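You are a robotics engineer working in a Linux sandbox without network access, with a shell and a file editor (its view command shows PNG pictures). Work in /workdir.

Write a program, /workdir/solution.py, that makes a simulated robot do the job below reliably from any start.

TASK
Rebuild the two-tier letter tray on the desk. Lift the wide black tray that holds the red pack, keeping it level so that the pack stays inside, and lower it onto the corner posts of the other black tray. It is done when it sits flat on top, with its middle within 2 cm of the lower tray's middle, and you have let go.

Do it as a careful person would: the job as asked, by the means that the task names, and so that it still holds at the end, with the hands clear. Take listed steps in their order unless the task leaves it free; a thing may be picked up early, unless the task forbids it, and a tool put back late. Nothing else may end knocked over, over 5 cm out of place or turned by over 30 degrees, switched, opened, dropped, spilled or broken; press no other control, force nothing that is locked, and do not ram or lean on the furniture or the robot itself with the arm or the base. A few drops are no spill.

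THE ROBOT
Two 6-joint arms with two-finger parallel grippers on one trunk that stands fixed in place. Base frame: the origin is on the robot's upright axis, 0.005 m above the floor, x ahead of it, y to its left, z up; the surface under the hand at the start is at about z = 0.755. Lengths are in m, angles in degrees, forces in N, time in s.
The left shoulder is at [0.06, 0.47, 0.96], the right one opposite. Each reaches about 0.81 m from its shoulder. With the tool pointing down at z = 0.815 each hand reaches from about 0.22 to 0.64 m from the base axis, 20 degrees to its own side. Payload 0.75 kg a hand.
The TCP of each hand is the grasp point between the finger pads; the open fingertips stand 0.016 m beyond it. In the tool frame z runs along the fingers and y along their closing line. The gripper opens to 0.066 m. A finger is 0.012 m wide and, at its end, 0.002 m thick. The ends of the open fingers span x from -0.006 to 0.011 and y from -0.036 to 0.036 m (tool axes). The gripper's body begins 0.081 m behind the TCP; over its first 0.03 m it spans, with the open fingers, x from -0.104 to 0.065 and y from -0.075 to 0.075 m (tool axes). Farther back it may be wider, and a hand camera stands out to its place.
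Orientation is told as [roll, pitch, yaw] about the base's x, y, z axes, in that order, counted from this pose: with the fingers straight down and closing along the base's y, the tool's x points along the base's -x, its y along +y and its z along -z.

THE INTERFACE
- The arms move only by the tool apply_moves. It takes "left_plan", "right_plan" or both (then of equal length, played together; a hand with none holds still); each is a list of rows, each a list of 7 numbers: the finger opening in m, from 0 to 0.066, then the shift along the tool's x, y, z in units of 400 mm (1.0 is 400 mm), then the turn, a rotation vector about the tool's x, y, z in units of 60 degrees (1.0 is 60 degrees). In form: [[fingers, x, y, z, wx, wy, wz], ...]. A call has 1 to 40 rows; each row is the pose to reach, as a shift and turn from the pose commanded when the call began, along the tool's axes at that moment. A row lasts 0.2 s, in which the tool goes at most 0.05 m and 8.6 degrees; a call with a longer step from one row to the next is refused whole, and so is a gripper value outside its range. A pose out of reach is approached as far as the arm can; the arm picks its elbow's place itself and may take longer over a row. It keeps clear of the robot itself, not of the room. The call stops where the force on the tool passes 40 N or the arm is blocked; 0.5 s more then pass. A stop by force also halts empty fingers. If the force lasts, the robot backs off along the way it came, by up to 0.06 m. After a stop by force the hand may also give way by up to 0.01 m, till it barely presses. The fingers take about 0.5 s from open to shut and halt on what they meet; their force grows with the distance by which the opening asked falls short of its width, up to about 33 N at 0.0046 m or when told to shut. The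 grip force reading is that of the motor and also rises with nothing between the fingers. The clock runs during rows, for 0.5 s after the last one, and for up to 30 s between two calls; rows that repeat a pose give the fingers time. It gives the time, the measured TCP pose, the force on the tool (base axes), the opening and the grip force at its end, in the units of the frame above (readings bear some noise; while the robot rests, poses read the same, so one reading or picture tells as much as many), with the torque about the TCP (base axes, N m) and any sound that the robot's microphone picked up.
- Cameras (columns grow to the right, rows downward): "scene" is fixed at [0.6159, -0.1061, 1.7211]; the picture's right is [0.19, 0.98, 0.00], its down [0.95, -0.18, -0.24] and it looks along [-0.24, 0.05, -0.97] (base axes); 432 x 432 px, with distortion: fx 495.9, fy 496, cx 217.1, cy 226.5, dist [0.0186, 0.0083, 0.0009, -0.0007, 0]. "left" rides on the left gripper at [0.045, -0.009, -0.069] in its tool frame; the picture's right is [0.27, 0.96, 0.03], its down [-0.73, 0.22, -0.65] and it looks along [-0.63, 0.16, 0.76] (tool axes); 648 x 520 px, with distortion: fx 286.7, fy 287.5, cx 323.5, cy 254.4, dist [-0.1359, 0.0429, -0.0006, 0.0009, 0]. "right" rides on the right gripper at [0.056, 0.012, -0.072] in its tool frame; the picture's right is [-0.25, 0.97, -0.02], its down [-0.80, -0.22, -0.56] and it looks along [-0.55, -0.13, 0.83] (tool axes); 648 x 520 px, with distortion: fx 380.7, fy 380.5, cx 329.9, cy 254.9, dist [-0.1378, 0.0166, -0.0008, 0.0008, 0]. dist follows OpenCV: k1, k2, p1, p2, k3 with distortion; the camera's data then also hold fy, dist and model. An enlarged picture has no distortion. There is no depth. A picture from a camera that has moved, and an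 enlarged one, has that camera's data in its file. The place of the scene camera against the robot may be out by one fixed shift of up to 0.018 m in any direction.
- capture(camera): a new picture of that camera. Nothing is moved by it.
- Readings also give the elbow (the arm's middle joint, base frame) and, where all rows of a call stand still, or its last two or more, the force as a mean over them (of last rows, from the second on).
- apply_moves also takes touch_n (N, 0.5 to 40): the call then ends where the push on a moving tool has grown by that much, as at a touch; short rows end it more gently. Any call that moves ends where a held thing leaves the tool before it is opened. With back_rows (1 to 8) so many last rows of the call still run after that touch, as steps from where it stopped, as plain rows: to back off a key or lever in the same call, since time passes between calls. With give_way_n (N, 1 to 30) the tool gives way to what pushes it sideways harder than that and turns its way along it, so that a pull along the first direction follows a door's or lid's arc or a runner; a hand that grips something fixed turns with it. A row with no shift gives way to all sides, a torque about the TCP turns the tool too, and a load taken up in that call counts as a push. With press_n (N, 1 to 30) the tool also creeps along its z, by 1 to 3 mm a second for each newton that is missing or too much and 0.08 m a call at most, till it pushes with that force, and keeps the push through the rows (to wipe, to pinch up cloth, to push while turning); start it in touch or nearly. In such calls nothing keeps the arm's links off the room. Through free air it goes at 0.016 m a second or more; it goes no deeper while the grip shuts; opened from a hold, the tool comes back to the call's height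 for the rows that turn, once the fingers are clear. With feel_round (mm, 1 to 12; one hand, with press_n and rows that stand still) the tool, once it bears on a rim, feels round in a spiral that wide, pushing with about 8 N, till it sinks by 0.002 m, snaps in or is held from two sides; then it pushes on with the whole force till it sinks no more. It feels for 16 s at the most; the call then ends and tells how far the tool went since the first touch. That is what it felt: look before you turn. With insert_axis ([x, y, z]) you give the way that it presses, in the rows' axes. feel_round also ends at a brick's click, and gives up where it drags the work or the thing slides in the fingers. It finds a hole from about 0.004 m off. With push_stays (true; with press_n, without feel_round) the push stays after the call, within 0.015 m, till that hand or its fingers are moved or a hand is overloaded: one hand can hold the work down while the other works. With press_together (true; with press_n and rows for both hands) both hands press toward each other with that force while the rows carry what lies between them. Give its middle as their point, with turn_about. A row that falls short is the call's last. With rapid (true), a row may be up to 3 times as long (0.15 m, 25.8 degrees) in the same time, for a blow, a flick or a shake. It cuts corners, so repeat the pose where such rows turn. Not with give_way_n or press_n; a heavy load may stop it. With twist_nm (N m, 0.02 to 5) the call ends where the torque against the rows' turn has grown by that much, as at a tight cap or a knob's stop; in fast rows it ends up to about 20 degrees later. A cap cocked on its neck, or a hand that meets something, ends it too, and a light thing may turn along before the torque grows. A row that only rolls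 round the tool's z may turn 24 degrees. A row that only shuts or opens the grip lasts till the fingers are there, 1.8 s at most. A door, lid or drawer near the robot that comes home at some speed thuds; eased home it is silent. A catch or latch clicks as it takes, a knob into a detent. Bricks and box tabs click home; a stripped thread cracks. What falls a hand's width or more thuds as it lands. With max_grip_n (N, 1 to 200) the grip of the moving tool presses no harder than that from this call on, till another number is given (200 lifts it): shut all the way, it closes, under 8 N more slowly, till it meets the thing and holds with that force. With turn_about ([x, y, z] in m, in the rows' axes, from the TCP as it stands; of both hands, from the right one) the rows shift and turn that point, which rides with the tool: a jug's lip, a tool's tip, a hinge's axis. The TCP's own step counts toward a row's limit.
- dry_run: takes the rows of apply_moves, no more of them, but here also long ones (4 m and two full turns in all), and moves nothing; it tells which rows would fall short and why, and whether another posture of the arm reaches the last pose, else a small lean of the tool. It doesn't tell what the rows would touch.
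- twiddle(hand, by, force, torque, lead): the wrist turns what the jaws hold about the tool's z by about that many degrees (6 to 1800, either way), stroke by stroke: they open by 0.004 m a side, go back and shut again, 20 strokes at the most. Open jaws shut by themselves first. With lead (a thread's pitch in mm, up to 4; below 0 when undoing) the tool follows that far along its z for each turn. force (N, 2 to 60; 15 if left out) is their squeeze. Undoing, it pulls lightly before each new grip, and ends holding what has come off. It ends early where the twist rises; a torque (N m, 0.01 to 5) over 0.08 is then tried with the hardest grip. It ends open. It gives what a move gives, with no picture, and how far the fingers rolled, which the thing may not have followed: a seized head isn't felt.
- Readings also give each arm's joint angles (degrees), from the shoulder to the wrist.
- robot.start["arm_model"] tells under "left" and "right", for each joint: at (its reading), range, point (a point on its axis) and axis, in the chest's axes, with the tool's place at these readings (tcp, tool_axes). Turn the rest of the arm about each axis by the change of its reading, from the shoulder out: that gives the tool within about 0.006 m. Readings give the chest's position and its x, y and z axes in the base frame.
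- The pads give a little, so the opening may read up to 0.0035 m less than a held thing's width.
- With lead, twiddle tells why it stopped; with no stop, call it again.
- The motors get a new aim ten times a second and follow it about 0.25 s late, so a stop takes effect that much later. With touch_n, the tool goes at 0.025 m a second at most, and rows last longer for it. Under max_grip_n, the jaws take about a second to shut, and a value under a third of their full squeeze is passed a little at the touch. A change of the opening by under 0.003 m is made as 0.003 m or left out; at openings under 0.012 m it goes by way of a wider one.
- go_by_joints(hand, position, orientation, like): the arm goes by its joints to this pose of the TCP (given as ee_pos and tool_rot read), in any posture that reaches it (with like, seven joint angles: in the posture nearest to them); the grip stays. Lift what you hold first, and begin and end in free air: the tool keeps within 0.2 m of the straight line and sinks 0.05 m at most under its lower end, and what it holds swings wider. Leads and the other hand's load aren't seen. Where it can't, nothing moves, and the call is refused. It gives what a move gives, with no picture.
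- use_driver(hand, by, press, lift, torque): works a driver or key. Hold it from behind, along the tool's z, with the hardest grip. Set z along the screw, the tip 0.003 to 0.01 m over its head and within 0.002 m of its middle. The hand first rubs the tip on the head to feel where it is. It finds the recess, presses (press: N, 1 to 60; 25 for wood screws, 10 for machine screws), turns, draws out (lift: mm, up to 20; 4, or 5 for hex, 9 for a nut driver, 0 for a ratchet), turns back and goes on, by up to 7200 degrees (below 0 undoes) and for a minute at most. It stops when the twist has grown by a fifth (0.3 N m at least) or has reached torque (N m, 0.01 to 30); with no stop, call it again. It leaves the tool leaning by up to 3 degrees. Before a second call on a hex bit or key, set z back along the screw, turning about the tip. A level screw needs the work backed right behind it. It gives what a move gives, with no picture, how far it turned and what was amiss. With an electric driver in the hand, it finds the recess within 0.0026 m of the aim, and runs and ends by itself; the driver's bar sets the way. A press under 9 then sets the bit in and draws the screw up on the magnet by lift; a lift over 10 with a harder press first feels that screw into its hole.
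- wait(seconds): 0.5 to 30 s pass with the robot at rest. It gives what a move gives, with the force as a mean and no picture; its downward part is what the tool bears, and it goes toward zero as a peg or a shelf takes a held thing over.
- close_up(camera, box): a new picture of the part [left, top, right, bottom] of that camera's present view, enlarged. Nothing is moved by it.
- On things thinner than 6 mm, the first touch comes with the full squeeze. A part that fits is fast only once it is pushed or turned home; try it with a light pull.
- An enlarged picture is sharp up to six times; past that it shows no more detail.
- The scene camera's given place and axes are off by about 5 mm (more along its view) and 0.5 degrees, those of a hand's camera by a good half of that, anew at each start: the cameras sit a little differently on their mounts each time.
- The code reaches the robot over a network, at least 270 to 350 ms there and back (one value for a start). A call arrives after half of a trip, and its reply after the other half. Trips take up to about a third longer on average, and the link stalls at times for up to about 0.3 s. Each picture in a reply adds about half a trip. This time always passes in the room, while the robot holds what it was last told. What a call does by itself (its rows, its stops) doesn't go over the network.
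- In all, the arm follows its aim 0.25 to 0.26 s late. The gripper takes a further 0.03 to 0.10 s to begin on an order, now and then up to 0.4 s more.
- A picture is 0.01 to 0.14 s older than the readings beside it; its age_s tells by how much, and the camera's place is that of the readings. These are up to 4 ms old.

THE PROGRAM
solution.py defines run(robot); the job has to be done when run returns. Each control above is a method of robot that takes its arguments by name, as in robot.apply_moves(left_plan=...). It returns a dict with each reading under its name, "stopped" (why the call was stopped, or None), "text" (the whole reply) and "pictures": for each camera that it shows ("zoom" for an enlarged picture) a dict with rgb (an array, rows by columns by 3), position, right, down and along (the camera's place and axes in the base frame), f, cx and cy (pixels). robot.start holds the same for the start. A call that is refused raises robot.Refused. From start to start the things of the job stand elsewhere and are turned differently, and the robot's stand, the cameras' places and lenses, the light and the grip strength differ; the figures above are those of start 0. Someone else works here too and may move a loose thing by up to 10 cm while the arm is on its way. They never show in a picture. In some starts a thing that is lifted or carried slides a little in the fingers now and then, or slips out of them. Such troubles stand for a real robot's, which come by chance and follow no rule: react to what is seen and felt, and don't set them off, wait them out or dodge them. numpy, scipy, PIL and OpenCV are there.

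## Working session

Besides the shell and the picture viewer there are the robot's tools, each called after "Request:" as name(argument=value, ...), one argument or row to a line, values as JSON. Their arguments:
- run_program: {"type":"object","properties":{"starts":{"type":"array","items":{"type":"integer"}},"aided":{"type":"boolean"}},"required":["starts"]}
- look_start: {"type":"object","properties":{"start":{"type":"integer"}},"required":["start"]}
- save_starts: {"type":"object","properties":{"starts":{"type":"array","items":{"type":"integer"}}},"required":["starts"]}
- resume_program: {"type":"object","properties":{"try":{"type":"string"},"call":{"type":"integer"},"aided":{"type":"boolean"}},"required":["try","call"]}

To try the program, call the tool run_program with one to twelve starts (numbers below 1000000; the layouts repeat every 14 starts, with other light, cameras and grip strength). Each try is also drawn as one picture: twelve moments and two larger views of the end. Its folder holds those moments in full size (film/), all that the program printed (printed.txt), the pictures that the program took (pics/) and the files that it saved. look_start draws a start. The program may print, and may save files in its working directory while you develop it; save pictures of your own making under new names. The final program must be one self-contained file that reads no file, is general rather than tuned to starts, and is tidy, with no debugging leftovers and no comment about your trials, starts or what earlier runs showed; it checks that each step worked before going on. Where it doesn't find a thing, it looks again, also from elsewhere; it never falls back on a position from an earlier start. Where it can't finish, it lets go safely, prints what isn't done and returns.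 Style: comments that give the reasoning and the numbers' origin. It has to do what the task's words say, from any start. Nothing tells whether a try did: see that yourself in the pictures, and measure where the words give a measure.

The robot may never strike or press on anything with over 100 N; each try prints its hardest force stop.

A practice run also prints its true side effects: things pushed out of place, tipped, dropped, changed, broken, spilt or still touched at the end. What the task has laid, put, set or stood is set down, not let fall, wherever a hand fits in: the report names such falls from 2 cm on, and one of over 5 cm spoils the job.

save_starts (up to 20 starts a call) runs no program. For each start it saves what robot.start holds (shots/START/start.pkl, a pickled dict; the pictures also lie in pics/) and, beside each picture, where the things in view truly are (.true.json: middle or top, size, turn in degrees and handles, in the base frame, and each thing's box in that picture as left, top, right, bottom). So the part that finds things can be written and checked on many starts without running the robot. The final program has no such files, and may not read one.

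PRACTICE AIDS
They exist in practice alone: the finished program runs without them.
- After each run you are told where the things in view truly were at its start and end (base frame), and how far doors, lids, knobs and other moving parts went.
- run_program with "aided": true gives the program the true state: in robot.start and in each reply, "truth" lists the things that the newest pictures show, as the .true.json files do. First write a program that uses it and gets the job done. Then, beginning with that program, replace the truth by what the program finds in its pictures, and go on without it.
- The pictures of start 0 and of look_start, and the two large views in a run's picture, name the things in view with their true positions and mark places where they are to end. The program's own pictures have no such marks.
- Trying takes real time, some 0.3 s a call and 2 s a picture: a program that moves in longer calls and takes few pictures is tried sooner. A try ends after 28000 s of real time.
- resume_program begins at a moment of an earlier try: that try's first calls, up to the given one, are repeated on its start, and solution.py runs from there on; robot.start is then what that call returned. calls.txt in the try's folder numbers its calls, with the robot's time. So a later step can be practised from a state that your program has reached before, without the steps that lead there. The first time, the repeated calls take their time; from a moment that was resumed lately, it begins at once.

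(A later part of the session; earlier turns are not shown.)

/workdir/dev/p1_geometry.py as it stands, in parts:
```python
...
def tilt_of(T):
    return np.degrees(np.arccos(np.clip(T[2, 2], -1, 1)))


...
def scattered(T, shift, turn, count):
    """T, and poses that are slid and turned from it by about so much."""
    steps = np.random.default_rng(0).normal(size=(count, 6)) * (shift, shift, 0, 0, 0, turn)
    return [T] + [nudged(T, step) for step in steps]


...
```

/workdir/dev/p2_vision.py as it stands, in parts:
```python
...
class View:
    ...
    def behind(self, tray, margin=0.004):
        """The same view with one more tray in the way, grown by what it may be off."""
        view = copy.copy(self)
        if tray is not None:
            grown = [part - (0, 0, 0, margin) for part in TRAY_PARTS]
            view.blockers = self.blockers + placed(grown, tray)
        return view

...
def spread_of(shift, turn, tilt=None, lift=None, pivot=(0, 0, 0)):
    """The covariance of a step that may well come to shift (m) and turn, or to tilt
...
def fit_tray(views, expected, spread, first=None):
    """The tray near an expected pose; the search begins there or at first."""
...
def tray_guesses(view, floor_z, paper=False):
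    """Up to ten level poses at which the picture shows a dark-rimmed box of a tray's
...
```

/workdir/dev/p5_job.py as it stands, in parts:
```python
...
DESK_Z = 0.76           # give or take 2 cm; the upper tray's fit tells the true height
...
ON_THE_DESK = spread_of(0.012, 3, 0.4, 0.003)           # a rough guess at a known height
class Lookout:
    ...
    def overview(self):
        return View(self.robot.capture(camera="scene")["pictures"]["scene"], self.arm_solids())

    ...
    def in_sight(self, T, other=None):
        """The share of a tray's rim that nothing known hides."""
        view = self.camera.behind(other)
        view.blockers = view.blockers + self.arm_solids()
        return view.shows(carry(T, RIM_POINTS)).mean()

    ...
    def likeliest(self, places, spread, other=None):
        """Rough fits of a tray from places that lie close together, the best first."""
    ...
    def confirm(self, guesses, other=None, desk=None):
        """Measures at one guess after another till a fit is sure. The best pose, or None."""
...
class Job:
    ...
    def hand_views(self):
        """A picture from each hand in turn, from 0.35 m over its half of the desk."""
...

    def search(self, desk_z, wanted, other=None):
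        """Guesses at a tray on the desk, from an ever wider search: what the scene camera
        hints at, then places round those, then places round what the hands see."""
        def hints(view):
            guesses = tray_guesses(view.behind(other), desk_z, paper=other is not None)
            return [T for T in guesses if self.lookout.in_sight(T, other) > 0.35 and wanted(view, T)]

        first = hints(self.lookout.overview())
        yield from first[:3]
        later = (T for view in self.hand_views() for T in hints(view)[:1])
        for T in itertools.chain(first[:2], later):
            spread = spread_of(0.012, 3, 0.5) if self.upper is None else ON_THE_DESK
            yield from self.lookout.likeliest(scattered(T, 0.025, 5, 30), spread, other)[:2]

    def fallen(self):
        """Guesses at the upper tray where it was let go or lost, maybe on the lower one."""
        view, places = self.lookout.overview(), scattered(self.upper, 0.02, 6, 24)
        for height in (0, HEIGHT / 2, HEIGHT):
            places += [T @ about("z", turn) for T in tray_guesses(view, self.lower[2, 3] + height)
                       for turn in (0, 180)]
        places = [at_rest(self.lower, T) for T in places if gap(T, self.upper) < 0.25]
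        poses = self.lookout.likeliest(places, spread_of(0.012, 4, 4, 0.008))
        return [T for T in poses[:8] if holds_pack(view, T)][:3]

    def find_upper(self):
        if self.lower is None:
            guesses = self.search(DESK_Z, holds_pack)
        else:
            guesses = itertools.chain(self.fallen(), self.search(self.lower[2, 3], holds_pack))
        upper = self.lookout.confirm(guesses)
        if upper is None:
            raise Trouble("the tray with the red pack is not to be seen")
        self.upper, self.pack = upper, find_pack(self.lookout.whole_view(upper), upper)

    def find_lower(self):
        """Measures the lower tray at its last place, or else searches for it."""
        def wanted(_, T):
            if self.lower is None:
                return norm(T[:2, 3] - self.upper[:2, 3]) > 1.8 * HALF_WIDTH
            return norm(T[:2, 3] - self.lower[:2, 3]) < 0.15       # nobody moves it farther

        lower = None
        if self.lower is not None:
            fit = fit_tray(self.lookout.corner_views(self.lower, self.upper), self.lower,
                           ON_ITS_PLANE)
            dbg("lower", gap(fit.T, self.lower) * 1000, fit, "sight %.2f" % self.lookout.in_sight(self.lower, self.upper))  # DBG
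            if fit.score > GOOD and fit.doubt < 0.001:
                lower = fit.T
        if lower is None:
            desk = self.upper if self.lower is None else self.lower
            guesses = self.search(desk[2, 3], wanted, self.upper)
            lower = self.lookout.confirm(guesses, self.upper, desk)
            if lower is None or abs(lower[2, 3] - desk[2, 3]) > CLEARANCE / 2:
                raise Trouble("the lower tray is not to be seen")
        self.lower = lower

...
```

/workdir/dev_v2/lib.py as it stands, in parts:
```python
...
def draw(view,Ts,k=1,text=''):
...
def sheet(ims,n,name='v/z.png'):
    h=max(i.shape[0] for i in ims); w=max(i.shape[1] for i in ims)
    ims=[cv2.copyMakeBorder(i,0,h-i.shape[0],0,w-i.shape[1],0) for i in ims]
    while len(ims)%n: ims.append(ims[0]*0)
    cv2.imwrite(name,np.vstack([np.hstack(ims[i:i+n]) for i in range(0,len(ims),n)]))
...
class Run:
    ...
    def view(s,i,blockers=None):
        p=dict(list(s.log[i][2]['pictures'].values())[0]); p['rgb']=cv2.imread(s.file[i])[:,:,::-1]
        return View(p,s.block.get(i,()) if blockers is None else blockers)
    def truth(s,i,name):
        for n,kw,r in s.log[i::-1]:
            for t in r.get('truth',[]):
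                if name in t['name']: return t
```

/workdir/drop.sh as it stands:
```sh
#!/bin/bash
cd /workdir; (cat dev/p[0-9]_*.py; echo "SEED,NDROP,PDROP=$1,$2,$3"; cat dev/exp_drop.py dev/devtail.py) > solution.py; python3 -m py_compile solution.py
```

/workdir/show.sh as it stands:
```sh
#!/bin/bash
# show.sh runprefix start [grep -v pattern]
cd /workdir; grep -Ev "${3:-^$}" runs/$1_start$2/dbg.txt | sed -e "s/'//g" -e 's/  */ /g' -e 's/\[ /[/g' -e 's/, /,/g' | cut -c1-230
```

```bash
cd /workdir && python3 - <<'E'
import glob,json,collections
c=collections.Counter(); zs=[]
for f in glob.glob('shots/*/**/*scene*.true.json',recursive=True):
    d=json.load(open(f))
    L=d if isinstance(d,list) else d.get('things',d)
    for t in L:
        if 'tray' in t['name'] or 'pack' in t['name']:
            c[(t['name'],tuple(t.get('size',())))]+=1
            if 'tray' in t['name']: zs.append(t['centre'][2])
print(len(zs),min(zs),max(zs))
for k,v in sorted(c.items()): print(k,v)
E
ls shots | wc -l; cat dev/lib.py | head -60
```

```text
160 0.78 0.797
('lower letter tray', (0.32, 0.236, 0.06)) 80
('memory stick pack', (0.088, 0.018, 0.15)) 10
('memory stick pack', (0.088, 0.019, 0.15)) 6
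('memory stick pack', (0.089, 0.019, 0.152)) 8
('memory stick pack', (0.09, 0.019, 0.154)) 17
('memory stick pack', (0.091, 0.019, 0.154)) 5
('memory stick pack', (0.091, 0.019, 0.156)) 14
('memory stick pack', (0.092, 0.019, 0.156)) 5
('memory stick pack', (0.092, 0.019, 0.157)) 10
('memory stick pack', (0.093, 0.02, 0.159)) 5
('upper letter tray', (0.32, 0.236, 0.06)) 80
80
import glob,pickle,json,time,sys,re
for f in sorted(glob.glob('/workdir/dev/p[0-9]_*.py')): exec(compile(open(f).read(),f,'exec'))
np.set_printoptions(precision=2,suppress=True,linewidth=200,floatmode='fixed',sign=' ')
def truthT(things,n):
    t=[t for t in things if n in t['name']][0]; yaw=t['yaw']
    return pose((*t['centre'][:2],t['foot_top_z'][0]),(0,0,yaw))
def draw(view,Ts,k=1,text=''):
    im=(255*(view.rgb[:,:,::-1]/255.)**0.55).astype(np.uint8); im=cv2.resize(im,None,fx=k,fy=k,interpolation=cv2.INTER_CUBIC)
    for T in Ts:
        px,n,_,o=edge_pieces(view,T)
        for p,nn,oo in zip(px,n,o):
            t=nn[::-1]*(1,-1)*2.5
            a,b=[tuple(np.rint((((p+s*t)+.5)*k-.5)*16).astype(int).tolist()) for s in(-1,1)]
            cv2.line(im,a,b,(0,255,0) if oo else (255,255,0),1,cv2.LINE_AA,4)
    cv2.putText(im,text,(5,22),0,.7,(0,0,255),2)
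    return im
def sheet(ims,n,name='v/z.png'):
    h=max(i.shape[0] for i in ims); w=max(i.shape[1] for i in ims)
    ims=[cv2.copyMakeBorder(i,0,h-i.shape[0],0,w-i.shape[1],0) for i in ims]
    while len(ims)%n: ims.append(ims[0]*0)
    cv2.imwrite(name,np.vstack([np.hstack(ims[i:i+n]) for i in range(0,len(ims),n)]))
MM=np.array([1000,1000,1000,1,1,1])
import os
class Run:
    def __init__(s,d):
        s.d='/workdir/runs/'+d; s.log,s.fits=pickle.load(open(s.d+'/log.pkl','rb'))[:2]
        files=sorted(f for f in glob.glob(s.d+'/pics/*.png') if not os.path.basename(f).startswith('000_'))
        idx=[i for i,(n,kw,r) in enumerate(s.log) if i and r['pictures']]
        assert len(idx)==len(files),(len(idx),len(files))
        s.file=dict(zip(idx,files)); s.block={}
        for f in s.fits:
            for i,w,b in f[1]: s.block.setdefault(i,b)
    def view(s,i,blockers=None):
        p=dict(list(s.log[i][2]['pictures'].values())[0]); p['rgb']=cv2.imread(s.file[i])[:,:,::-1]
        return View(p,s.block.get(i,()) if blockers is None else blockers)
    def truth(s,i,name):
        for n,kw,r in s.log[i::-1]:
            for t in r.get('truth',[]):
                if name in t['name']: return t
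```

```bash
cd /workdir && rm -rf dev_v3 && cp -r dev dev_v3 && python3 - <<'E'
p='dev/p5_job.py'; s=open(p).read()
a=s.index('    def search(self'); b=s.index('    def fallen(self')
s=s[:a]+'''    def search(self, wanted, desk_z, guesses=(), other=None, desk=None):
        """A tray's pose, or None, from an ever wider search: at the given guesses, at what
        the scene camera hints at, round those places, and last round what the hands see."""
        def hints(view):
            return [T for T in tray_guesses(view.behind(other), desk_z, paper=other is not None)
                    if self.lookout.in_sight(T, other) > 0.35 and wanted(view, T)]

        def round_about(places):
            spread = spread_of(0.012, 3, 0.5) if self.upper is None else ON_THE_DESK
            for T in places:
                yield from self.lookout.likeliest(scattered(T, 0.025, 5, 30), spread, other)[:2]

        def from_scene():
            yield from guesses
            places = hints(self.lookout.overview())
            yield from places[:3]
            yield from round_about(places[:2])

        found = self.lookout.confirm(from_scene(), other, desk)
        if found is None:
            from_hands = (T for view in self.hand_views() for T in hints(view)[:1])
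            found = self.lookout.confirm(round_about(from_hands), other, desk)
        return found

'''+s[b:]
old=s[s.index('        if self.lower is None:\n            guesses = self.search(DESK_Z'):s.index('        if upper is None:\n')]
s=s.replace(old,'''        if self.lower is None:
            upper = self.search(holds_pack, DESK_Z)
        else:
            upper = self.search(holds_pack, self.lower[2, 3], self.fallen())
''')
s=s.replace('''            guesses = self.search(desk[2, 3], wanted, self.upper)
            lower = self.lookout.confirm(guesses, self.upper, desk)
''','''            lower = self.search(wanted, desk[2, 3], other=self.upper, desk=desk)
''')
open(p,'w').write(s)
E
./drop.sh 5 1 0.25; ls runs | sed 's/_start.*//' | uniq -c
```

```text
      1 002
      1 003
      3 004
     12 005
      4 006
      3 007
      3 008
      6 009
      4 011
      6 012
     12 013
      7 016
      6 017
     10 018
```

Request:
run_program(
  starts=[211,212,213,214,216,218,220,222],
  aided=true,
)

```text
start 211: the program ran to its end; ended at 243 s after 205 calls; force stops 0; side effects: none; picture: runs/019_start211/film.png
truly, at the start (base frame, m): upper letter tray middle [0.57, -0.324, 0.786], turned 2.0 degrees; lower letter tray middle [0.478, -0.032, 0.786], turned -177.0 degrees; order form middle [0.478, -0.032, 0.759], its own corners [[0.324, 0.065, 0.759], [0.335, -0.145, 0.759], [0.632, -0.13, 0.759], [0.621, 0.08, 0.759]], 100% lying open; memory stick pack middle [0.535, -0.306, 0.768], turned 12.0 degrees
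truly, at the end (base frame, m): upper letter tray middle [0.479, -0.03, 0.846], turned -177.0 degrees; lower letter tray middle [0.478, -0.031, 0.786], turned -177.0 degrees
Backing off: the tray has slid too far in the fingers.
Done: the trays are stacked, the pack inside.

start 212: the program ran to its end; ended at 233 s after 172 calls; force stops 0; side effects: none; picture: runs/019_start212/film.png
truly, at the start (base frame, m): upper letter tray middle [0.551, -0.334, 0.795], turned 5.0 degrees; lower letter tray middle [0.461, 0.027, 0.795], turned -82.0 degrees; order form middle [0.461, 0.027, 0.768], its own corners [[0.378, -0.134, 0.768], [0.586, -0.105, 0.769], [0.544, 0.189, 0.769], [0.336, 0.16, 0.768]], 100% lying open; memory stick pack middle [0.515, -0.317, 0.778], turned 15.0 degrees; HDMI cable box middle [0.677, 0.13, 0.9], turned 88.0 degrees
truly, at the end (base frame, m): upper letter tray middle [0.461, 0.028, 0.855], turned -82.0 degrees; lower letter tray middle [0.461, 0.029, 0.795], turned -82.0 degrees; computer mouse middle [0.443, -0.721, 0.784], turned -77.0 degrees
Backing off: the right fingers are 0.0 mm apart, which is not the wall's thickness.
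Backing off: the right arm was stopped: stopped in row 6 (right hand): the held thing left the tool; the commanded pose is now the measured one.
Done: the trays are stacked, the pack inside.

start 213: the program ran to its end; ended at 172 s after 143 calls; force stops 0; side effects: none; picture: runs/019_start213/film.png
truly, at the start (base frame, m): upper letter tray middle [0.451, -0.064, 0.795], turned -1.0 degrees; lower letter tray middle [0.523, 0.195, 0.795], turned -3.0 degrees; memory stick pack middle [0.417, -0.043, 0.777], turned 9.0 degrees; order form middle [0.523, 0.195, 0.768], its own corners [[0.665, 0.082, 0.768], [0.677, 0.291, 0.769], [0.381, 0.309, 0.769], [0.368, 0.1, 0.768]], 100% lying open
truly, at the end (base frame, m): upper letter tray middle [0.523, 0.197, 0.855], turned -4.0 degrees; lower letter tray middle [0.523, 0.197, 0.795], turned -4.0 degrees; computer mouse middle [0.401, -0.604, 0.784], turned -63.0 degrees; memory stick pack middle [0.488, 0.169, 0.837], turned 5.0 degrees
Done: the trays are stacked, the pack inside.

start 214: the program ran to its end; ended at 171 s after 133 calls; force stops 0; side effects: none; picture: runs/019_start214/film.png
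truly, at the start (base frame, m): upper letter tray middle [0.403, -0.318, 0.787], turned -6.0 degrees; lower letter tray middle [0.477, -0.034, 0.787], turned -19.0 degrees; order form middle [0.477, -0.034, 0.761], its own corners [[0.583, -0.181, 0.76], [0.651, 0.017, 0.761], [0.37, 0.113, 0.761], [0.302, -0.086, 0.76]], 100% lying open; memory stick pack middle [0.371, -0.295, 0.77], turned 4.0 degrees; HDMI cable box middle [0.739, -0.065, 0.879], turned 87.0 degrees; HDMI cable box middle [0.77, -0.066, 0.879], turned 87.0 degrees; payment leaflet middle [0.72, -0.504, 0.758], its own corners [[0.875, -0.599, 0.757], [0.861, -0.389, 0.757], [0.565, -0.41, 0.758], [0.579, -0.619, 0.758]], 100% lying open; prepaid card middle [0.696, -0.206, 0.758], turned -4.0 degrees; cable display middle [0.81, -0.071, 0.908], turned 87.0 degrees
truly, at the end (base frame, m): upper letter tray middle [0.477, -0.035, 0.847], turned -19.0 degrees; lower letter tray middle [0.477, -0.034, 0.787], turned -19.0 degrees; computer mouse middle [0.326, -0.877, 0.777], turned -102.0 degrees
Backing off: the right fingers are 0.0 mm apart, which is not the wall's thickness.
Done: the trays are stacked, the pack inside.

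start 216: the program ran to its end; ended at 470 s after 345 calls; force stops 0; side effects: none; picture: runs/019_start216/film.png
truly, at the start (base frame, m): upper letter tray middle [0.507, -0.317, 0.784], turned -4.0 degrees; lower letter tray middle [0.51, 0.048, 0.783], turned 85.0 degrees; order form middle [0.51, 0.048, 0.757], its own corners [[0.628, 0.186, 0.757], [0.419, 0.205, 0.757], [0.392, -0.09, 0.757], [0.601, -0.11, 0.757]], 100% lying open; memory stick pack middle [0.475, -0.295, 0.766], turned 6.0 degrees; HDMI cable box middle [0.691, 0.056, 0.892], turned 84.0 degrees; HDMI cable box middle [0.722, 0.053, 0.892], turned 84.0 degrees; cable display middle [0.761, 0.047, 0.91], turned 84.0 degrees; HDMI cable box middle [0.752, 0.05, 0.892], turned 84.0 degrees; prepaid card middle [0.696, -0.095, 0.754], turned 45.0 degrees; HDMI cable box middle [0.783, 0.047, 0.892], turned 84.0 degrees
truly, at the end (base frame, m): upper letter tray middle [0.511, 0.054, 0.843], turned 83.0 degrees; lower letter tray middle [0.51, 0.054, 0.783], turned 83.0 degrees; computer mouse middle [0.374, -0.748, 0.772], turned -40.0 degrees
Backing off: the right fingers are 0.0 mm apart, which is not the wall's thickness.
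Backing off: the right arm was stopped: stopped in row 6 (right hand): the held thing left the tool; the commanded pose is now the measured one.
Backing off: the right arm was stopped: stopped in row 7 (right hand): the held thing left the tool; the commanded pose is now the measured one.
Backing off: the lower tray does not stay in its place.
Done: the trays are stacked, the pack inside.

start 218: the program ran to its end; ended at 197 s after 158 calls; force stops 0; side effects: none; picture: runs/019_start218/film.png
truly, at the start (base frame, m): upper letter tray middle [0.469, -0.224, 0.782], turned 4.0 degrees; lower letter tray middle [0.425, 0.095, 0.782], turned -81.0 degrees; order form middle [0.425, 0.095, 0.755], its own corners [[0.346, -0.069, 0.755], [0.553, -0.034, 0.756], [0.504, 0.259, 0.756], [0.297, 0.224, 0.755]], 100% lying open; HDMI cable box middle [0.674, 0.164, 0.879], turned 89.0 degrees; memory stick pack middle [0.434, -0.206, 0.764], turned 14.0 degrees; HDMI cable box middle [0.702, 0.164, 0.879], turned 89.0 degrees; cable display middle [0.738, 0.161, 0.908], turned 89.0 degrees; prepaid card middle [0.664, -0.005, 0.752], turned 8.0 degrees; HDMI cable box middle [0.784, 0.162, 0.879], turned 89.0 degrees; HDMI cable box middle [0.811, 0.162, 0.879], turned 89.0 degrees
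truly, at the end (base frame, m): upper letter tray middle [0.425, 0.097, 0.842], turned -81.0 degrees; lower letter tray middle [0.425, 0.096, 0.782], turned -81.0 degrees; computer mouse middle [0.416, -0.738, 0.771], turned -92.0 degrees; memory stick pack middle [0.419, 0.122, 0.824], turned -70.0 degrees
Backing off: the right fingers are 0.0 mm apart, which is not the wall's thickness.
Done: the trays are stacked, the pack inside.

start 220: the program ran to its end; ended at 164 s after 134 calls; force stops 0; side effects: none; picture: runs/019_start220/film.png
truly, at the start (base frame, m): upper letter tray middle [0.462, -0.177, 0.796], turned 6.0 degrees; lower letter tray middle [0.435, 0.13, 0.796], turned -2.0 degrees; memory stick pack middle [0.426, -0.161, 0.778], turned 16.0 degrees; order form middle [0.435, 0.13, 0.769], its own corners [[0.58, 0.02, 0.769], [0.587, 0.229, 0.769], [0.29, 0.239, 0.77], [0.283, 0.03, 0.769]], 100% lying open; HDMI cable box middle [0.713, 0.187, 0.901], turned 92.0 degrees; prepaid card middle [0.693, 0.02, 0.766], turned 71.0 degrees; HDMI cable box middle [0.743, 0.188, 0.901], turned 92.0 degrees
truly, at the end (base frame, m): upper letter tray middle [0.436, 0.128, 0.856], turned -2.0 degrees; lower letter tray middle [0.435, 0.13, 0.796], turned -2.0 degrees; memory stick pack middle [0.402, 0.149, 0.838], turned 8.0 degrees
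Done: the trays are stacked, the pack inside.

start 222: the program ran to its end; ended at 230 s after 179 calls; force stops 0; side effects: none; picture: runs/019_start222/film.png
truly, at the start (base frame, m): upper letter tray middle [0.444, -0.212, 0.784], turned -4.0 degrees; lower letter tray middle [0.491, 0.113, 0.784], turned -4.0 degrees; memory stick pack middle [0.411, -0.19, 0.767], turned 6.0 degrees; order form middle [0.491, 0.113, 0.758], its own corners [[0.632, -0.002, 0.757], [0.647, 0.207, 0.758], [0.351, 0.229, 0.758], [0.335, 0.019, 0.757]], 100% lying open; HDMI cable box middle [0.722, 0.043, 0.877], turned 77.0 degrees; prepaid card middle [0.682, -0.096, 0.755], turned 94.0 degrees; HDMI cable box middle [0.749, 0.036, 0.877], turned 77.0 degrees; cable display middle [0.784, 0.026, 0.908], turned 77.0 degrees; HDMI cable box middle [0.776, 0.03, 0.877], turned 77.0 degrees; payment leaflet middle [0.727, -0.389, 0.755], its own corners [[0.886, -0.478, 0.754], [0.864, -0.269, 0.754], [0.568, -0.301, 0.754], [0.59, -0.509, 0.755]], 100% lying open
truly, at the end (base frame, m): upper letter tray middle [0.492, 0.112, 0.844], turned -4.0 degrees; lower letter tray middle [0.491, 0.113, 0.784], turned -4.0 degrees
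Backing off: the right fingers are 0.0 mm apart, which is not the wall's thickness.
Done: the trays are stacked, the pack inside.
```

```bash
cd /workdir && ./show.sh 019 216 ' (track|exact|rough) ' | cut -c1-200 | head -120
```

```text
8 7s fine [<s0.92 d0.4 q1.72 e264>,<s0.84 d0.5 q1.34 e173>] @(515 -321 781 -3.9 0.2)
15 7s fine [<s0.84 d0.3 q1.17 e138>,<s0.99 d0.3 q1.61 e265>] @(518 44 782 84.6 0.4)
15 7s SEATED? along [-401.7 -637.6] across [-305.9 14.0] above [-58.8 -57.3 -59.7 -58.2]
15 7s grip right/1/0/25/30
18 23s stayed 0.7 <s0.97 d0.4 q1.68 e106> sight 0.85
18 23s sight right [-5.9 2.9 -0.7 -0.1 1.1 -3.0] <s1.00 d0.7 q1.73 e102>
18 23s grip right/1/0/25/30
22 32s stayed 0.6 <s0.98 d0.5 q1.68 e66> sight 0.53
24 36s at wall [1.0 1.2 0.9 0.3 -0.3 -0.3]
26 38s stayed 1.8 <s1.00 d0.5 q1.72 e69> sight 0.54 | {u: (507,-315,784,-4,0)}
34 45s lower 0.0 <s0.99 d0.2 q1.62 e251> sight 0.91 | {u: (502,-318,872,-4,1)}
34 45s legs [(right/1/0/25/30,25,12)]
35 52s INJECT DROP @(479 -276 870 -4.4 0.0) lower @(518 44 782 84.6 0.4) | {u: (474,-270,876,-4,1)}
37 55s TROUBLE the right fingers are 0.0 mm apart,which is not the walls thickness | {u: (474,-271,784,-4,0)}
48 65s fine [<s0.91 d0.4 q1.64 e278>,<s0.80 d0.5 q1.25 e165>] @(481 -275 782 -4.3 0.3)
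53 65s lower 0.1 <s0.99 d0.2 q1.64 e271> sight 1.00
53 65s SEATED? along [-359.7 -595.6] across [-268.8 51.1] above [-58.8 -57.1 -59.9 -58.2]
53 65s grip right/1/0/25/30
56 84s stayed 0.6 <s1.00 d0.4 q1.70 e118> sight 0.93
56 84s sight right [-5.3 2.3 -0.4 -0.1 1.1 -3.0] <s1.00 d0.7 q1.76 e103>
56 84s grip right/1/0/25/30
59 91s stayed 0.6 <s1.00 d0.4 q1.73 e82> sight 0.61
60 94s at wall [1.6 0.3 0.1 -0.4 0.2 -0.1]
62 96s stayed 1.2 <s1.00 d0.4 q1.72 e80> sight 0.61 | {u: (474,-269,784,-4,0)}
70 103s lower 0.2 <s0.99 d0.2 q1.60 e204> sight 0.74 | {u: (468,-270,872,-5,0)}
70 103s legs [(right/1/0/25/30,25,11)]
73 109s stayed 3.0 <s0.97 d0.5 q1.47 e72> sight 0.68
77 109s lower 0.1 <s0.98 d0.3 q1.58 e180> sight 0.68
77 109s legs [(right/1/0/25/30,25,10)]
78 115s TROUBLE the right arm was stopped: stopped in row 6 (right hand): the held thing left the tool; the commanded pose is now the measured one | {u: (449,-214,785,11,1),l: (510,54,783,83,0)}
89 125s fine [<s0.98 d0.4 q1.71 e297>,<s0.65 d0.5 q1.14 e132>] @(456 -218 783 10.8 1.0)
94 125s lower 10.7 <s0.99 d0.2 q1.60 e220> sight 0.80
94 125s SEATED? along [-271.5 -496.1] across [-205.5 99.1] above [-55.0 -57.3 -56.0 -58.3]
94 125s grip right/-1/0/0/17
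97 141s stayed 0.5 <s0.96 d0.4 q1.68 e103> sight 0.81
97 141s sight right [-6.8 2.3 0.3 -0.7 1.2 -2.8] <s1.00 d0.7 q1.72 e88>
97 141s grip right/-1/0/0/17
102 151s stayed 0.5 <s0.97 d0.4 q1.62 e88> sight 0.79
104 156s at wall [1.5 1.1 0.5 0.1 -0.4 0.1]
106 158s stayed 1.1 <s0.97 d0.4 q1.60 e85> sight 0.80 | {u: (449,-215,785,11,1)}
109 165s TROUBLE the right arm was stopped: stopped in row 7 (right hand): the held thing left the tool; the commanded pose is now the measured one | {u: (449,-227,785,13,1)}
120 174s fine [<s0.98 d0.4 q1.67 e285>,<s0.67 d0.5 q1.12 e124>] @(457 -232 783 13.1 1.0)
125 174s lower 0.1 <s0.99 d0.2 q1.58 e226> sight 0.86
125 174s SEATED? along [-280.7 -502.3] across [-201.5 99.0] above [-55.2 -57.8 -55.8 -58.4]
125 174s grip right/-1/0/0/30
128 193s stayed 0.6 <s0.97 d0.4 q1.69 e106> sight 0.80
128 193s sight right [-7.1 2.3 0.4 -0.7 1.2 -2.7] <s1.00 d0.7 q1.70 e84>
128 193s grip right/-1/0/0/30
131 199s stayed 0.5 <s0.97 d0.4 q1.69 e94> sight 0.79
132 203s at wall [-0.9 1.4 0.6 -0.1 -0.1 0.2]
134 204s stayed 0.6 <s0.98 d0.4 q1.65 e89> sight 0.78
142 211s lower 0.0 <s0.99 d0.2 q1.58 e220> sight 0.84
142 211s legs [(right/-1/0/0/30,10,4),(left/1/0/0/30,16,7)]
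145 217s stayed 2.9 <s0.97 d0.5 q1.49 e78> sight 0.75
149 217s lower 0.1 <s0.99 d0.2 q1.56 e194> sight 0.75 | {u: (435,-184,874,13,1)}
149 217s legs [(right/-1/0/0/30,8,3),(left/1/0/0/30,18,7)]
152 224s stayed 3.1 <s0.97 d0.5 q1.49 e75> sight 0.70
156 224s lower 0.1 <s0.98 d0.3 q1.53 e172> sight 0.70
156 224s legs [(right/-1/0/0/30,7,2),(left/1/0/-9/30,19,7)]
158 231s slip? [-0.3 0.2 -1.3 0.0 0.3 0.1] <s0.89 d2.1 q1.46 e72> @(420 -93 868 13.4 0.4)
163 231s stayed 3.0 <s0.96 d0.5 q1.48 e67> sight 0.65
167 231s lower 0.0 <s0.98 d0.3 q1.51 e162> sight 0.65
167 231s legs [(right/-1/0/0/30,4,1),(left/1/0/0/30,22,7)]
170 242s stayed 3.0 <s0.96 d0.5 q1.44 e57> sight 0.59
174 242s lower 0.0 <s1.00 d0.3 q1.52 e152> sight 0.59
174 242s legs [(right/-1/0/0/30,1,1),(left/1/0/0/30,25,7)]
177 248s stayed 3.0 <s0.96 d0.5 q1.44 e56> sight 0.59
181 248s lower 0.1 <s1.00 d0.3 q1.53 e154> sight 0.59
181 248s legs [(right/-1/0/0/30,1,1),(left/1/0/0/30,25,7)]
184 254s stayed 3.0 <s0.96 d0.5 q1.43 e56> sight 0.59 | {u: (409,-36,871,14,1)}
184 254s TROUBLE the lower tray does not stay in its place
186 257s put down @(424 -41 833 14.0 14.5)
197 272s fine [<s0.95 d0.3 q1.62 e280>,<s0.69 d0.3 q1.11 e119>] @(427 -40 834 13.8 15.4)
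198 272s SEATED? along [-94.6 -316.2] across [-136.4 153.2] above [-36.4 -57.1 44.0 23.3]
198 272s grip left/1/0/9/30
201 291s stayed 0.8 <s0.98 d0.4 q1.50 e96> sight 0.98
201 291s sight left [-7.5 3.3 -0.5 -1.0 1.4 -2.5] <s0.96 d0.7 q1.60 e82>
201 291s grip left/1/0/9/30
204 298s stayed 0.7 <s0.96 d0.4 q1.43 e74> sight 0.83
207 305s at wall [-1.0 0.6 -0.7 0.2 0.2 -0.1]
209 307s stayed 2.1 <s1.00 d0.4 q1.42 e69> sight 0.79 | {u: (419,-35,835,14,15)}
217 314s lower 0.1 <s0.99 d0.3 q1.59 e122> sight 0.49
217 314s legs [(left/1/0/9/30,25,7)]
220 320s stayed 0.5 <s0.78 d0.5 q1.45 e52> sight 0.58
222 324s slip? [0.3 0.1 0.1 0.0 -0.3 -0.0] <s0.88 d1.8 q1.32 e66> @(411 26 873 29.1 0.7)
227 324s stayed 0.4 <s0.78 d0.5 q1.45 e51> sight 0.58
229 334s slip? [1.5 0.3 -0.5 0.1 -0.6 0.1] <s0.89 d1.5 q1.46 e81> @(410 29 875 50.4 0.9)
234 334s stayed 0.4 <s0.73 d0.5 q1.41 e50> sight 0.57
237 342s stayed 0.5 <s0.73 d0.5 q1.39 e44> sight 0.53
239 346s slip? [0.6 -1.0 -3.8 -2.6 0.2 0.1] <s1.00 d1.8 q1.51 e79> @(425 31 867 82.9 2.8)
244 346s stayed 0.5 <s0.81 d0.5 q1.45 e40> sight 0.44
246 354s slip? [0.1 -0.7 -4.2 -2.5 0.3 -0.1] <s1.00 d1.7 q1.61 e88> @(472 42 864 82.8 2.4)
251 354s stayed 0.6 <s0.89 d0.6 q1.52 e36> sight 0.35
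253 362s slip? [0.4 -0.4 -5.1 -2.0 -0.1 -0.1] <s0.89 d1.7 q1.26 e53> @(516 51 864 82.8 2.0)
263 362s fine [<s0.46 d1.0 q0.69 e-1>,<s0.57 d1.4 q0.64 e-5>] @(592 97 780 82.1 0.2)
268 362s fine [<s0.72 d1.7 q1.25 e36>,<s0.00 dinf q0.00 e-1>] @(532 104 783 82.1 0.4)
268 362s sticks out? @(532 104 783 82.1 0.4)
270 377s slip? [0.3 -0.0 -0.3 -0.6 -0.3 -0.2] <s0.89 d1.7 q1.36 e68> @(508 97 866 83.0 0.4)
278 377s lower 0.2 <s0.98 d0.3 q1.80 e139> sight 0.55
278 377s legs [(left/1/0/9/30,25,2)]
280 389s slip? [0.5 -2.0 3.1 -4.7 1.0 0.4] <s0.94 d1.5 q1.36 e73> @(496 59 877 83.6 5.0)
285 389s stayed 0.6 <s0.95 d0.5 q1.71 e59> sight 0.52
287 398s slip? [-2.9 -6.8 5.5 4.7 1.1 0.6] <s0.87 d2.2 q1.35 e64> @(514 41 876 83.6 4.6)
292 398s slip? [-0.0 -0.4 -0.3 -0.1 -0.3 -0.2] <s0.92 d2.0 q1.34 e61> @(514 41 875 83.6 4.6)
298 410s slip? [-7.7 -7.6 30.1 -6.9 -5.0 -0.2] <s0.72 d2.4 q1.06 e39> @(507 43 887 82.1 8.3)
302 410s height 14.0 along [6.5 7.5] across [1.5 0.2] above [1.7 1.3 -0.0 -0.4]
304 416s slip? [-2.2 -6.3 5.0 4.0 0.4 0.2] <s0.87 d2.3 q1.22 e52> @(517 43 853 83.5 4.5)
308 416s height 6.0 along [1.1 1.4] across [-0.2 -0.7] above [7.8 6.4 5.8 4.4]
314 423s height -2.0 along [-0.4 0.5] across [-0.6 -1.9] above [3.1 1.9 0.3 -0.8]
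324 437s fine [<s0.95 d0.4 q1.36 e185>,<s0.63 d0.4 q0.91 e59>] @(519 49 843 83.2 0.5)
329 437s fine [<s0.92 d0.4 q1.34 e180>,<s0.64 d0.4 q0.92 e62>] @(519 49 843 83.1 0.5)
334 437s fine [<s0.95 d0.3 q1.33 e180>,<s0.63 d0.3 q0.99 e85>] @(519 50 842 83.2 0.1)
345 437s SEATED? along [-0.2 0.4] across [-1.0 -1.8] above [1.4 0.3 0.6 -0.5]
345 437s END
```

View /workdir/runs/019_start216/film.png

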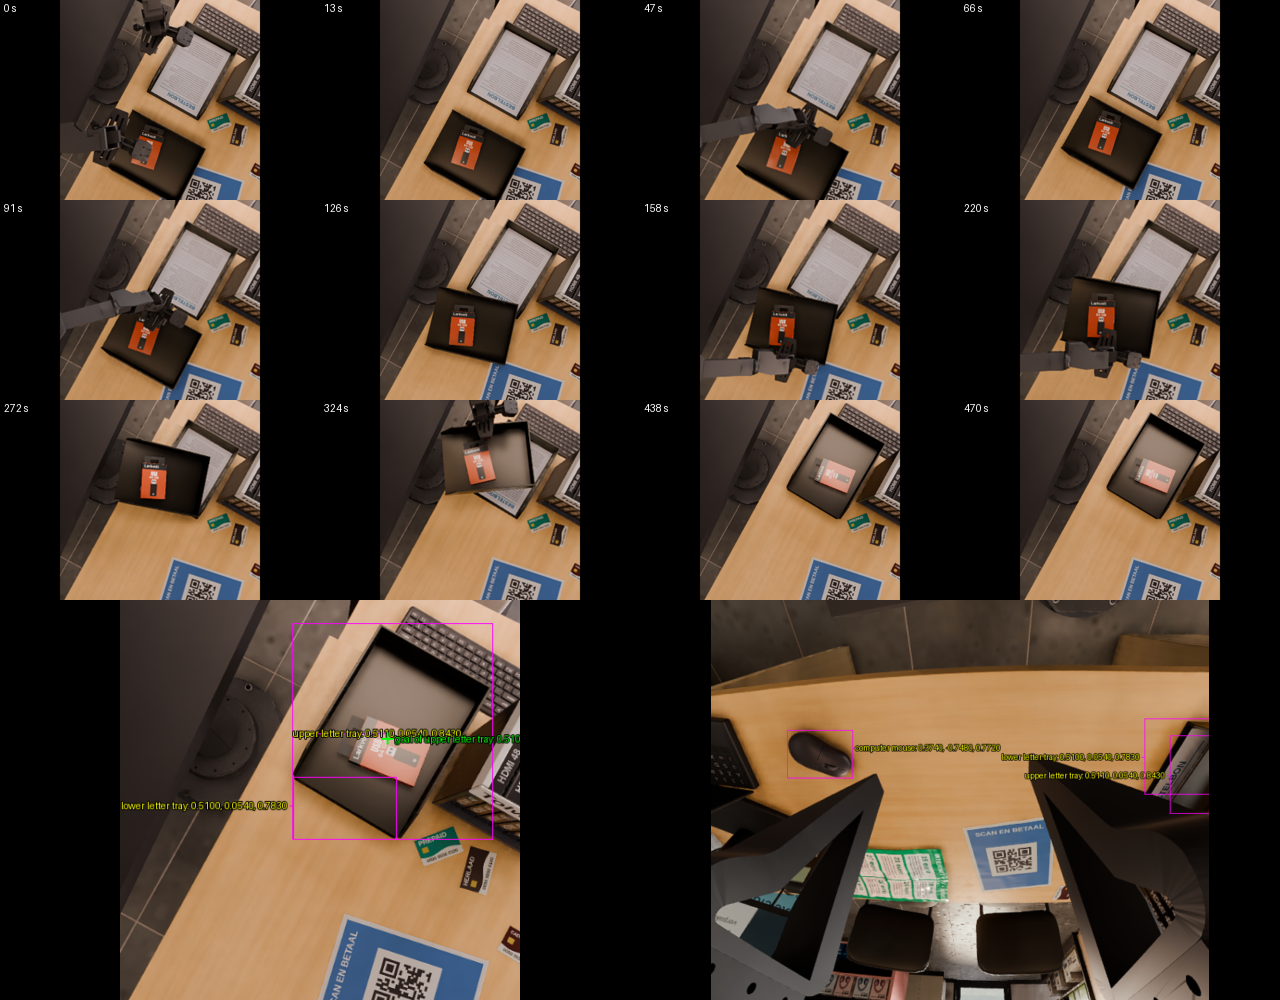

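```bash
cd /workdir && ./show.sh 019 216 | awk '$1>=210 && $1<=314' | grep -v -e stayed -e rough | cut -c1-170; python3 - <<'E'
exec(open('/workdir/dev/lib.py').read())
R=Run('019_start216')
last=None
for i in range(240,316):
    t=R.truth(i,'upper')
    v=(t['centre'],t['yaw'],t['tilt'])
    if v!=last: print(i,R.log[i][0],v); last=v
E
```

```text
211 310s track [1.2 0.4 -0.4 -0.6 -0.1 0.3] <s0.94 d2.0 q1.43 e71> @(427 -36 848 14.2 16.1) | {u: (419,-32,851,14,16)}
213 314s track [-1.9 0.2 0.3 0.6 -0.6 -0.5] <s0.98 d2.0 q1.51 e80> @(416 -35 872 13.3 0.8) | {u: (408,-32,874,13,0)}
217 314s lower 0.1 <s0.99 d0.3 q1.59 e122> sight 0.49
217 314s legs [(left/1/0/9/30,25,7)]
219 320s track [-0.6 0.4 -0.4 0.5 0.5 -0.2] <s0.97 d1.8 q1.37 e70> @(410 13 871 13.2 0.8) | {u: (402,17,873,13,1)}
222 324s track [0.3 0.1 0.1 0.0 -0.3 -0.0] <s0.89 d1.7 q1.34 e68> @(411 26 873 29.1 0.7) | {u: (403,29,876,29,1)}
222 324s slip? [0.3 0.1 0.1 0.0 -0.3 -0.0] <s0.88 d1.8 q1.32 e66> @(411 26 873 29.1 0.7)
226 324s exact [0.7 -1.1 2.0 -0.3 -0.6 -0.1] <s0.94 d0.3 q1.54 e233> @(411 25 875 29.0 1.1) | {u: (403,29,875,29,1)}
229 334s track [1.5 0.3 -0.5 0.1 -0.6 0.1] <s0.89 d1.5 q1.46 e82> @(410 29 875 50.4 0.9) | {u: (403,33,877,51,1)}
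229 334s slip? [1.5 0.3 -0.5 0.1 -0.6 0.1] <s0.89 d1.5 q1.46 e81> @(410 29 875 50.4 0.9)
233 334s exact [2.0 -0.2 -0.1 -0.2 -0.4 0.1] <s0.98 d0.3 q1.64 e256> @(411 29 876 50.4 1.1)
236 342s track [0.9 -0.5 -0.1 0.4 -0.6 -0.1] <s0.91 d1.7 q1.51 e81> @(410 28 874 72.3 0.8) | {u: (403,32,875,73,1)}
239 346s track [0.3 -0.4 0.2 0.2 0.0 0.1] <s0.84 d2.1 q1.52 e79> @(425 30 871 82.9 0.1) | {u: (417,34,872,83,1)}
239 346s slip? [0.6 -1.0 -3.8 -2.6 0.2 0.1] <s1.00 d1.8 q1.51 e79> @(425 31 867 82.9 2.8)
243 346s exact [0.8 -0.7 0.9 -0.2 -0.1 0.1] <s0.96 d0.4 q1.52 e190> @(425 30 871 82.9 0.3) | {u: (417,35,872,83,1)}
246 354s track [-0.5 -0.0 -0.3 0.1 0.3 0.1] <s0.82 d1.8 q1.56 e85> @(472 42 868 83.0 0.3) | {u: (464,46,870,83,0)}
246 354s slip? [0.1 -0.7 -4.2 -2.5 0.3 -0.1] <s1.00 d1.7 q1.61 e88> @(472 42 864 82.8 2.4)
250 354s exact [-0.2 -0.3 0.1 0.0 0.4 0.0] <s0.97 d0.4 q1.54 e193> @(472 41 869 83.0 0.3) | {u: (464,46,869,83,1)}
253 362s track [0.1 -0.5 -4.4 -2.2 0.2 -0.1] <s0.88 d1.7 q1.23 e50> @(516 51 865 82.8 2.1) | {u: (508,55,870,83,1)}
253 362s slip? [0.4 -0.4 -5.1 -2.0 -0.1 -0.1] <s0.89 d1.7 q1.26 e53> @(516 51 864 82.8 2.0)
257 362s exact [-0.6 -0.3 -0.2 0.3 0.6 0.2] <s0.98 d0.4 q1.33 e141> @(516 50 869 83.1 1.0) | {u: (508,55,869,83,1)}
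263 362s fine [<s0.46 d1.0 q0.69 e-1>,<s0.57 d1.4 q0.64 e-5>] @(592 97 780 82.1 0.2)
268 362s fine [<s0.72 d1.7 q1.25 e36>,<s0.00 dinf q0.00 e-1>] @(532 104 783 82.1 0.4)
268 362s sticks out? @(532 104 783 82.1 0.4)
270 377s track [-0.0 -0.3 0.4 -0.4 0.0 -0.2] <s0.88 d1.6 q1.39 e64> @(507 96 867 83.1 0.3) | {u: (499,101,866,83,1)}
270 377s slip? [0.3 -0.0 -0.3 -0.6 -0.3 -0.2] <s0.89 d1.7 q1.36 e68> @(508 97 866 83.0 0.4)
274 377s exact [0.1 0.2 -1.7 -0.6 0.3 -0.2] <s0.97 d0.3 q1.44 e181> @(508 97 864 83.0 0.7)
278 377s lower 0.2 <s0.98 d0.3 q1.80 e139> sight 0.55
278 377s legs [(left/1/0/9/30,25,2)]
280 389s track [-0.4 0.6 -0.3 0.6 -0.0 0.2] <s0.87 d1.7 q1.40 e67> @(494 59 874 83.3 0.5) | {u: (486,63,876,83,0)}
280 389s slip? [0.5 -2.0 3.1 -4.7 1.0 0.4] <s0.94 d1.5 q1.36 e73> @(496 59 877 83.6 5.0)
284 389s exact [0.1 0.4 -0.1 0.6 -0.2 0.1] <s0.92 d0.4 q1.44 e171> @(495 58 874 83.2 0.6) | {u: (486,63,875,83,0)}
287 398s track [0.3 -0.9 -3.9 -2.3 0.3 -0.2] <s0.88 d1.6 q1.23 e51> @(517 50 866 82.9 2.4) | {u: (509,54,871,83,1)}
287 398s slip? [-2.9 -6.8 5.5 4.7 1.1 0.6] <s0.87 d2.2 q1.35 e64> @(514 41 876 83.6 4.6)
291 398s exact [-0.0 0.5 -0.2 0.1 0.4 0.2] <s0.78 d0.5 q1.13 e98> @(515 41 876 83.8 4.8)
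292 398s track [-0.1 -0.5 0.2 -0.3 -0.2 -0.1] <s0.87 d2.1 q1.34 e62> @(514 41 876 83.7 4.5)
292 398s slip? [-0.0 -0.4 -0.3 -0.1 -0.3 -0.2] <s0.92 d2.0 q1.34 e61> @(514 41 875 83.6 4.6)
296 398s exact [2.5 -1.4 2.4 2.1 -2.1 -1.0] <s0.75 d0.7 q1.15 e101> @(516 39 878 83.0 6.8)
298 410s track [-2.7 10.4 -7.3 3.6 2.5 1.2] <s0.88 d2.0 q1.35 e62> @(516 55 849 83.7 4.6) | {u: (510,61,844,83,0)}
298 410s slip? [-7.7 -7.6 30.1 -6.9 -5.0 -0.2] <s0.72 d2.4 q1.06 e39> @(507 43 887 82.1 8.3)
302 410s exact [0.2 9.7 -14.1 0.3 0.1 0.7] <s0.96 d0.4 q1.25 e126> @(518 56 843 83.2 0.6) | {u: (510,61,843,83,0)}
302 410s height 14.0 along [6.5 7.5] across [1.5 0.2] above [1.7 1.3 -0.0 -0.4]
304 416s track [-1.8 -6.2 4.5 3.6 0.1 0.1] <s0.85 d2.2 q1.17 e46> @(517 43 853 83.4 4.1) | {u: (511,55,849,83,0)}
304 416s slip? [-2.2 -6.3 5.0 4.0 0.4 0.2] <s0.87 d2.3 q1.22 e52> @(517 43 853 83.5 4.5)
308 416s exact [2.0 5.7 -5.0 -3.8 -0.1 -0.5] <s0.99 d0.4 q1.29 e133> @(519 50 848 83.1 0.8)
308 416s height 6.0 along [1.1 1.4] across [-0.2 -0.7] above [7.8 6.4 5.8 4.4]
310 423s track [-1.4 -3.6 0.9 2.5 0.1 0.2] <s0.91 d2.1 q1.39 e68> @(518 44 845 83.3 2.7) | {u: (511,54,843,83,0)}
314 423s exact [-0.3 0.5 -0.6 0.6 0.2 0.1] <s0.97 d0.4 q1.30 e136> @(519 49 843 83.2 0.9)
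314 423s height -2.0 along [-0.4 0.5] across [-0.6 -1.9] above [3.1 1.9 0.3 -0.8]
240 close_up ([0.417, 0.035, 0.872], 83.0, 1)
245 apply_moves ([0.464, 0.046, 0.87], 83.0, 0)
247 close_up ([0.464, 0.046, 0.869], 83.0, 0)
250 close_up ([0.464, 0.046, 0.869], 83.0, 1)
252 apply_moves ([0.508, 0.055, 0.87], 83.0, 1)
254 close_up ([0.508, 0.055, 0.869], 83.0, 1)
269 apply_moves ([0.499, 0.101, 0.866], 83.0, 1)
279 apply_moves ([0.486, 0.063, 0.876], 83.0, 0)
281 close_up ([0.486, 0.063, 0.875], 83.0, 0)
286 apply_moves ([0.509, 0.054, 0.871], 83.0, 1)
297 apply_moves ([0.51, 0.061, 0.844], 83.0, 0)
299 close_up ([0.51, 0.061, 0.843], 83.0, 0)
303 apply_moves ([0.511, 0.055, 0.849], 83.0, 0)
309 apply_moves ([0.511, 0.054, 0.843], 83.0, 0)
```

```bash
cd /workdir && python3 - <<'E'
exec(open('/workdir/dev/lib.py').read())
R=Run('019_start216')
fs=[f for f in R.fits if f[0]==287]
v=R.view(287)
ex=[f for f in R.fits if f[0]==291][-1]
ims=[draw(v,[],1),draw(v,[fs[0][2][0]],1,'expected'),draw(v,[fs[-1][4]],1,'slip')]
print(v.size)
views=[R.view(i) for i in range(288,292)]
for name,f in (('from expected',fit_tray(views,*fs[0][2])),('from rough',fit_tray(views,*fs[0][2],fs[0][4]))):
    print(name,f.support,f.score,f.evidence,f.T[:3,3]*1000,tilt_of(f.T))
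sheet(ims,3)
E
```

```text
[ 432  432]
from expected 0.9870967741935484 1.328831074696713 139.34896615279158 [ 516.37   49.40  840.38] 0.5539695082646251
from rough 0.9870967741935484 1.3228410685057155 138.02158078086654 [ 516.37   49.40  840.25] 0.5648555619674607
```

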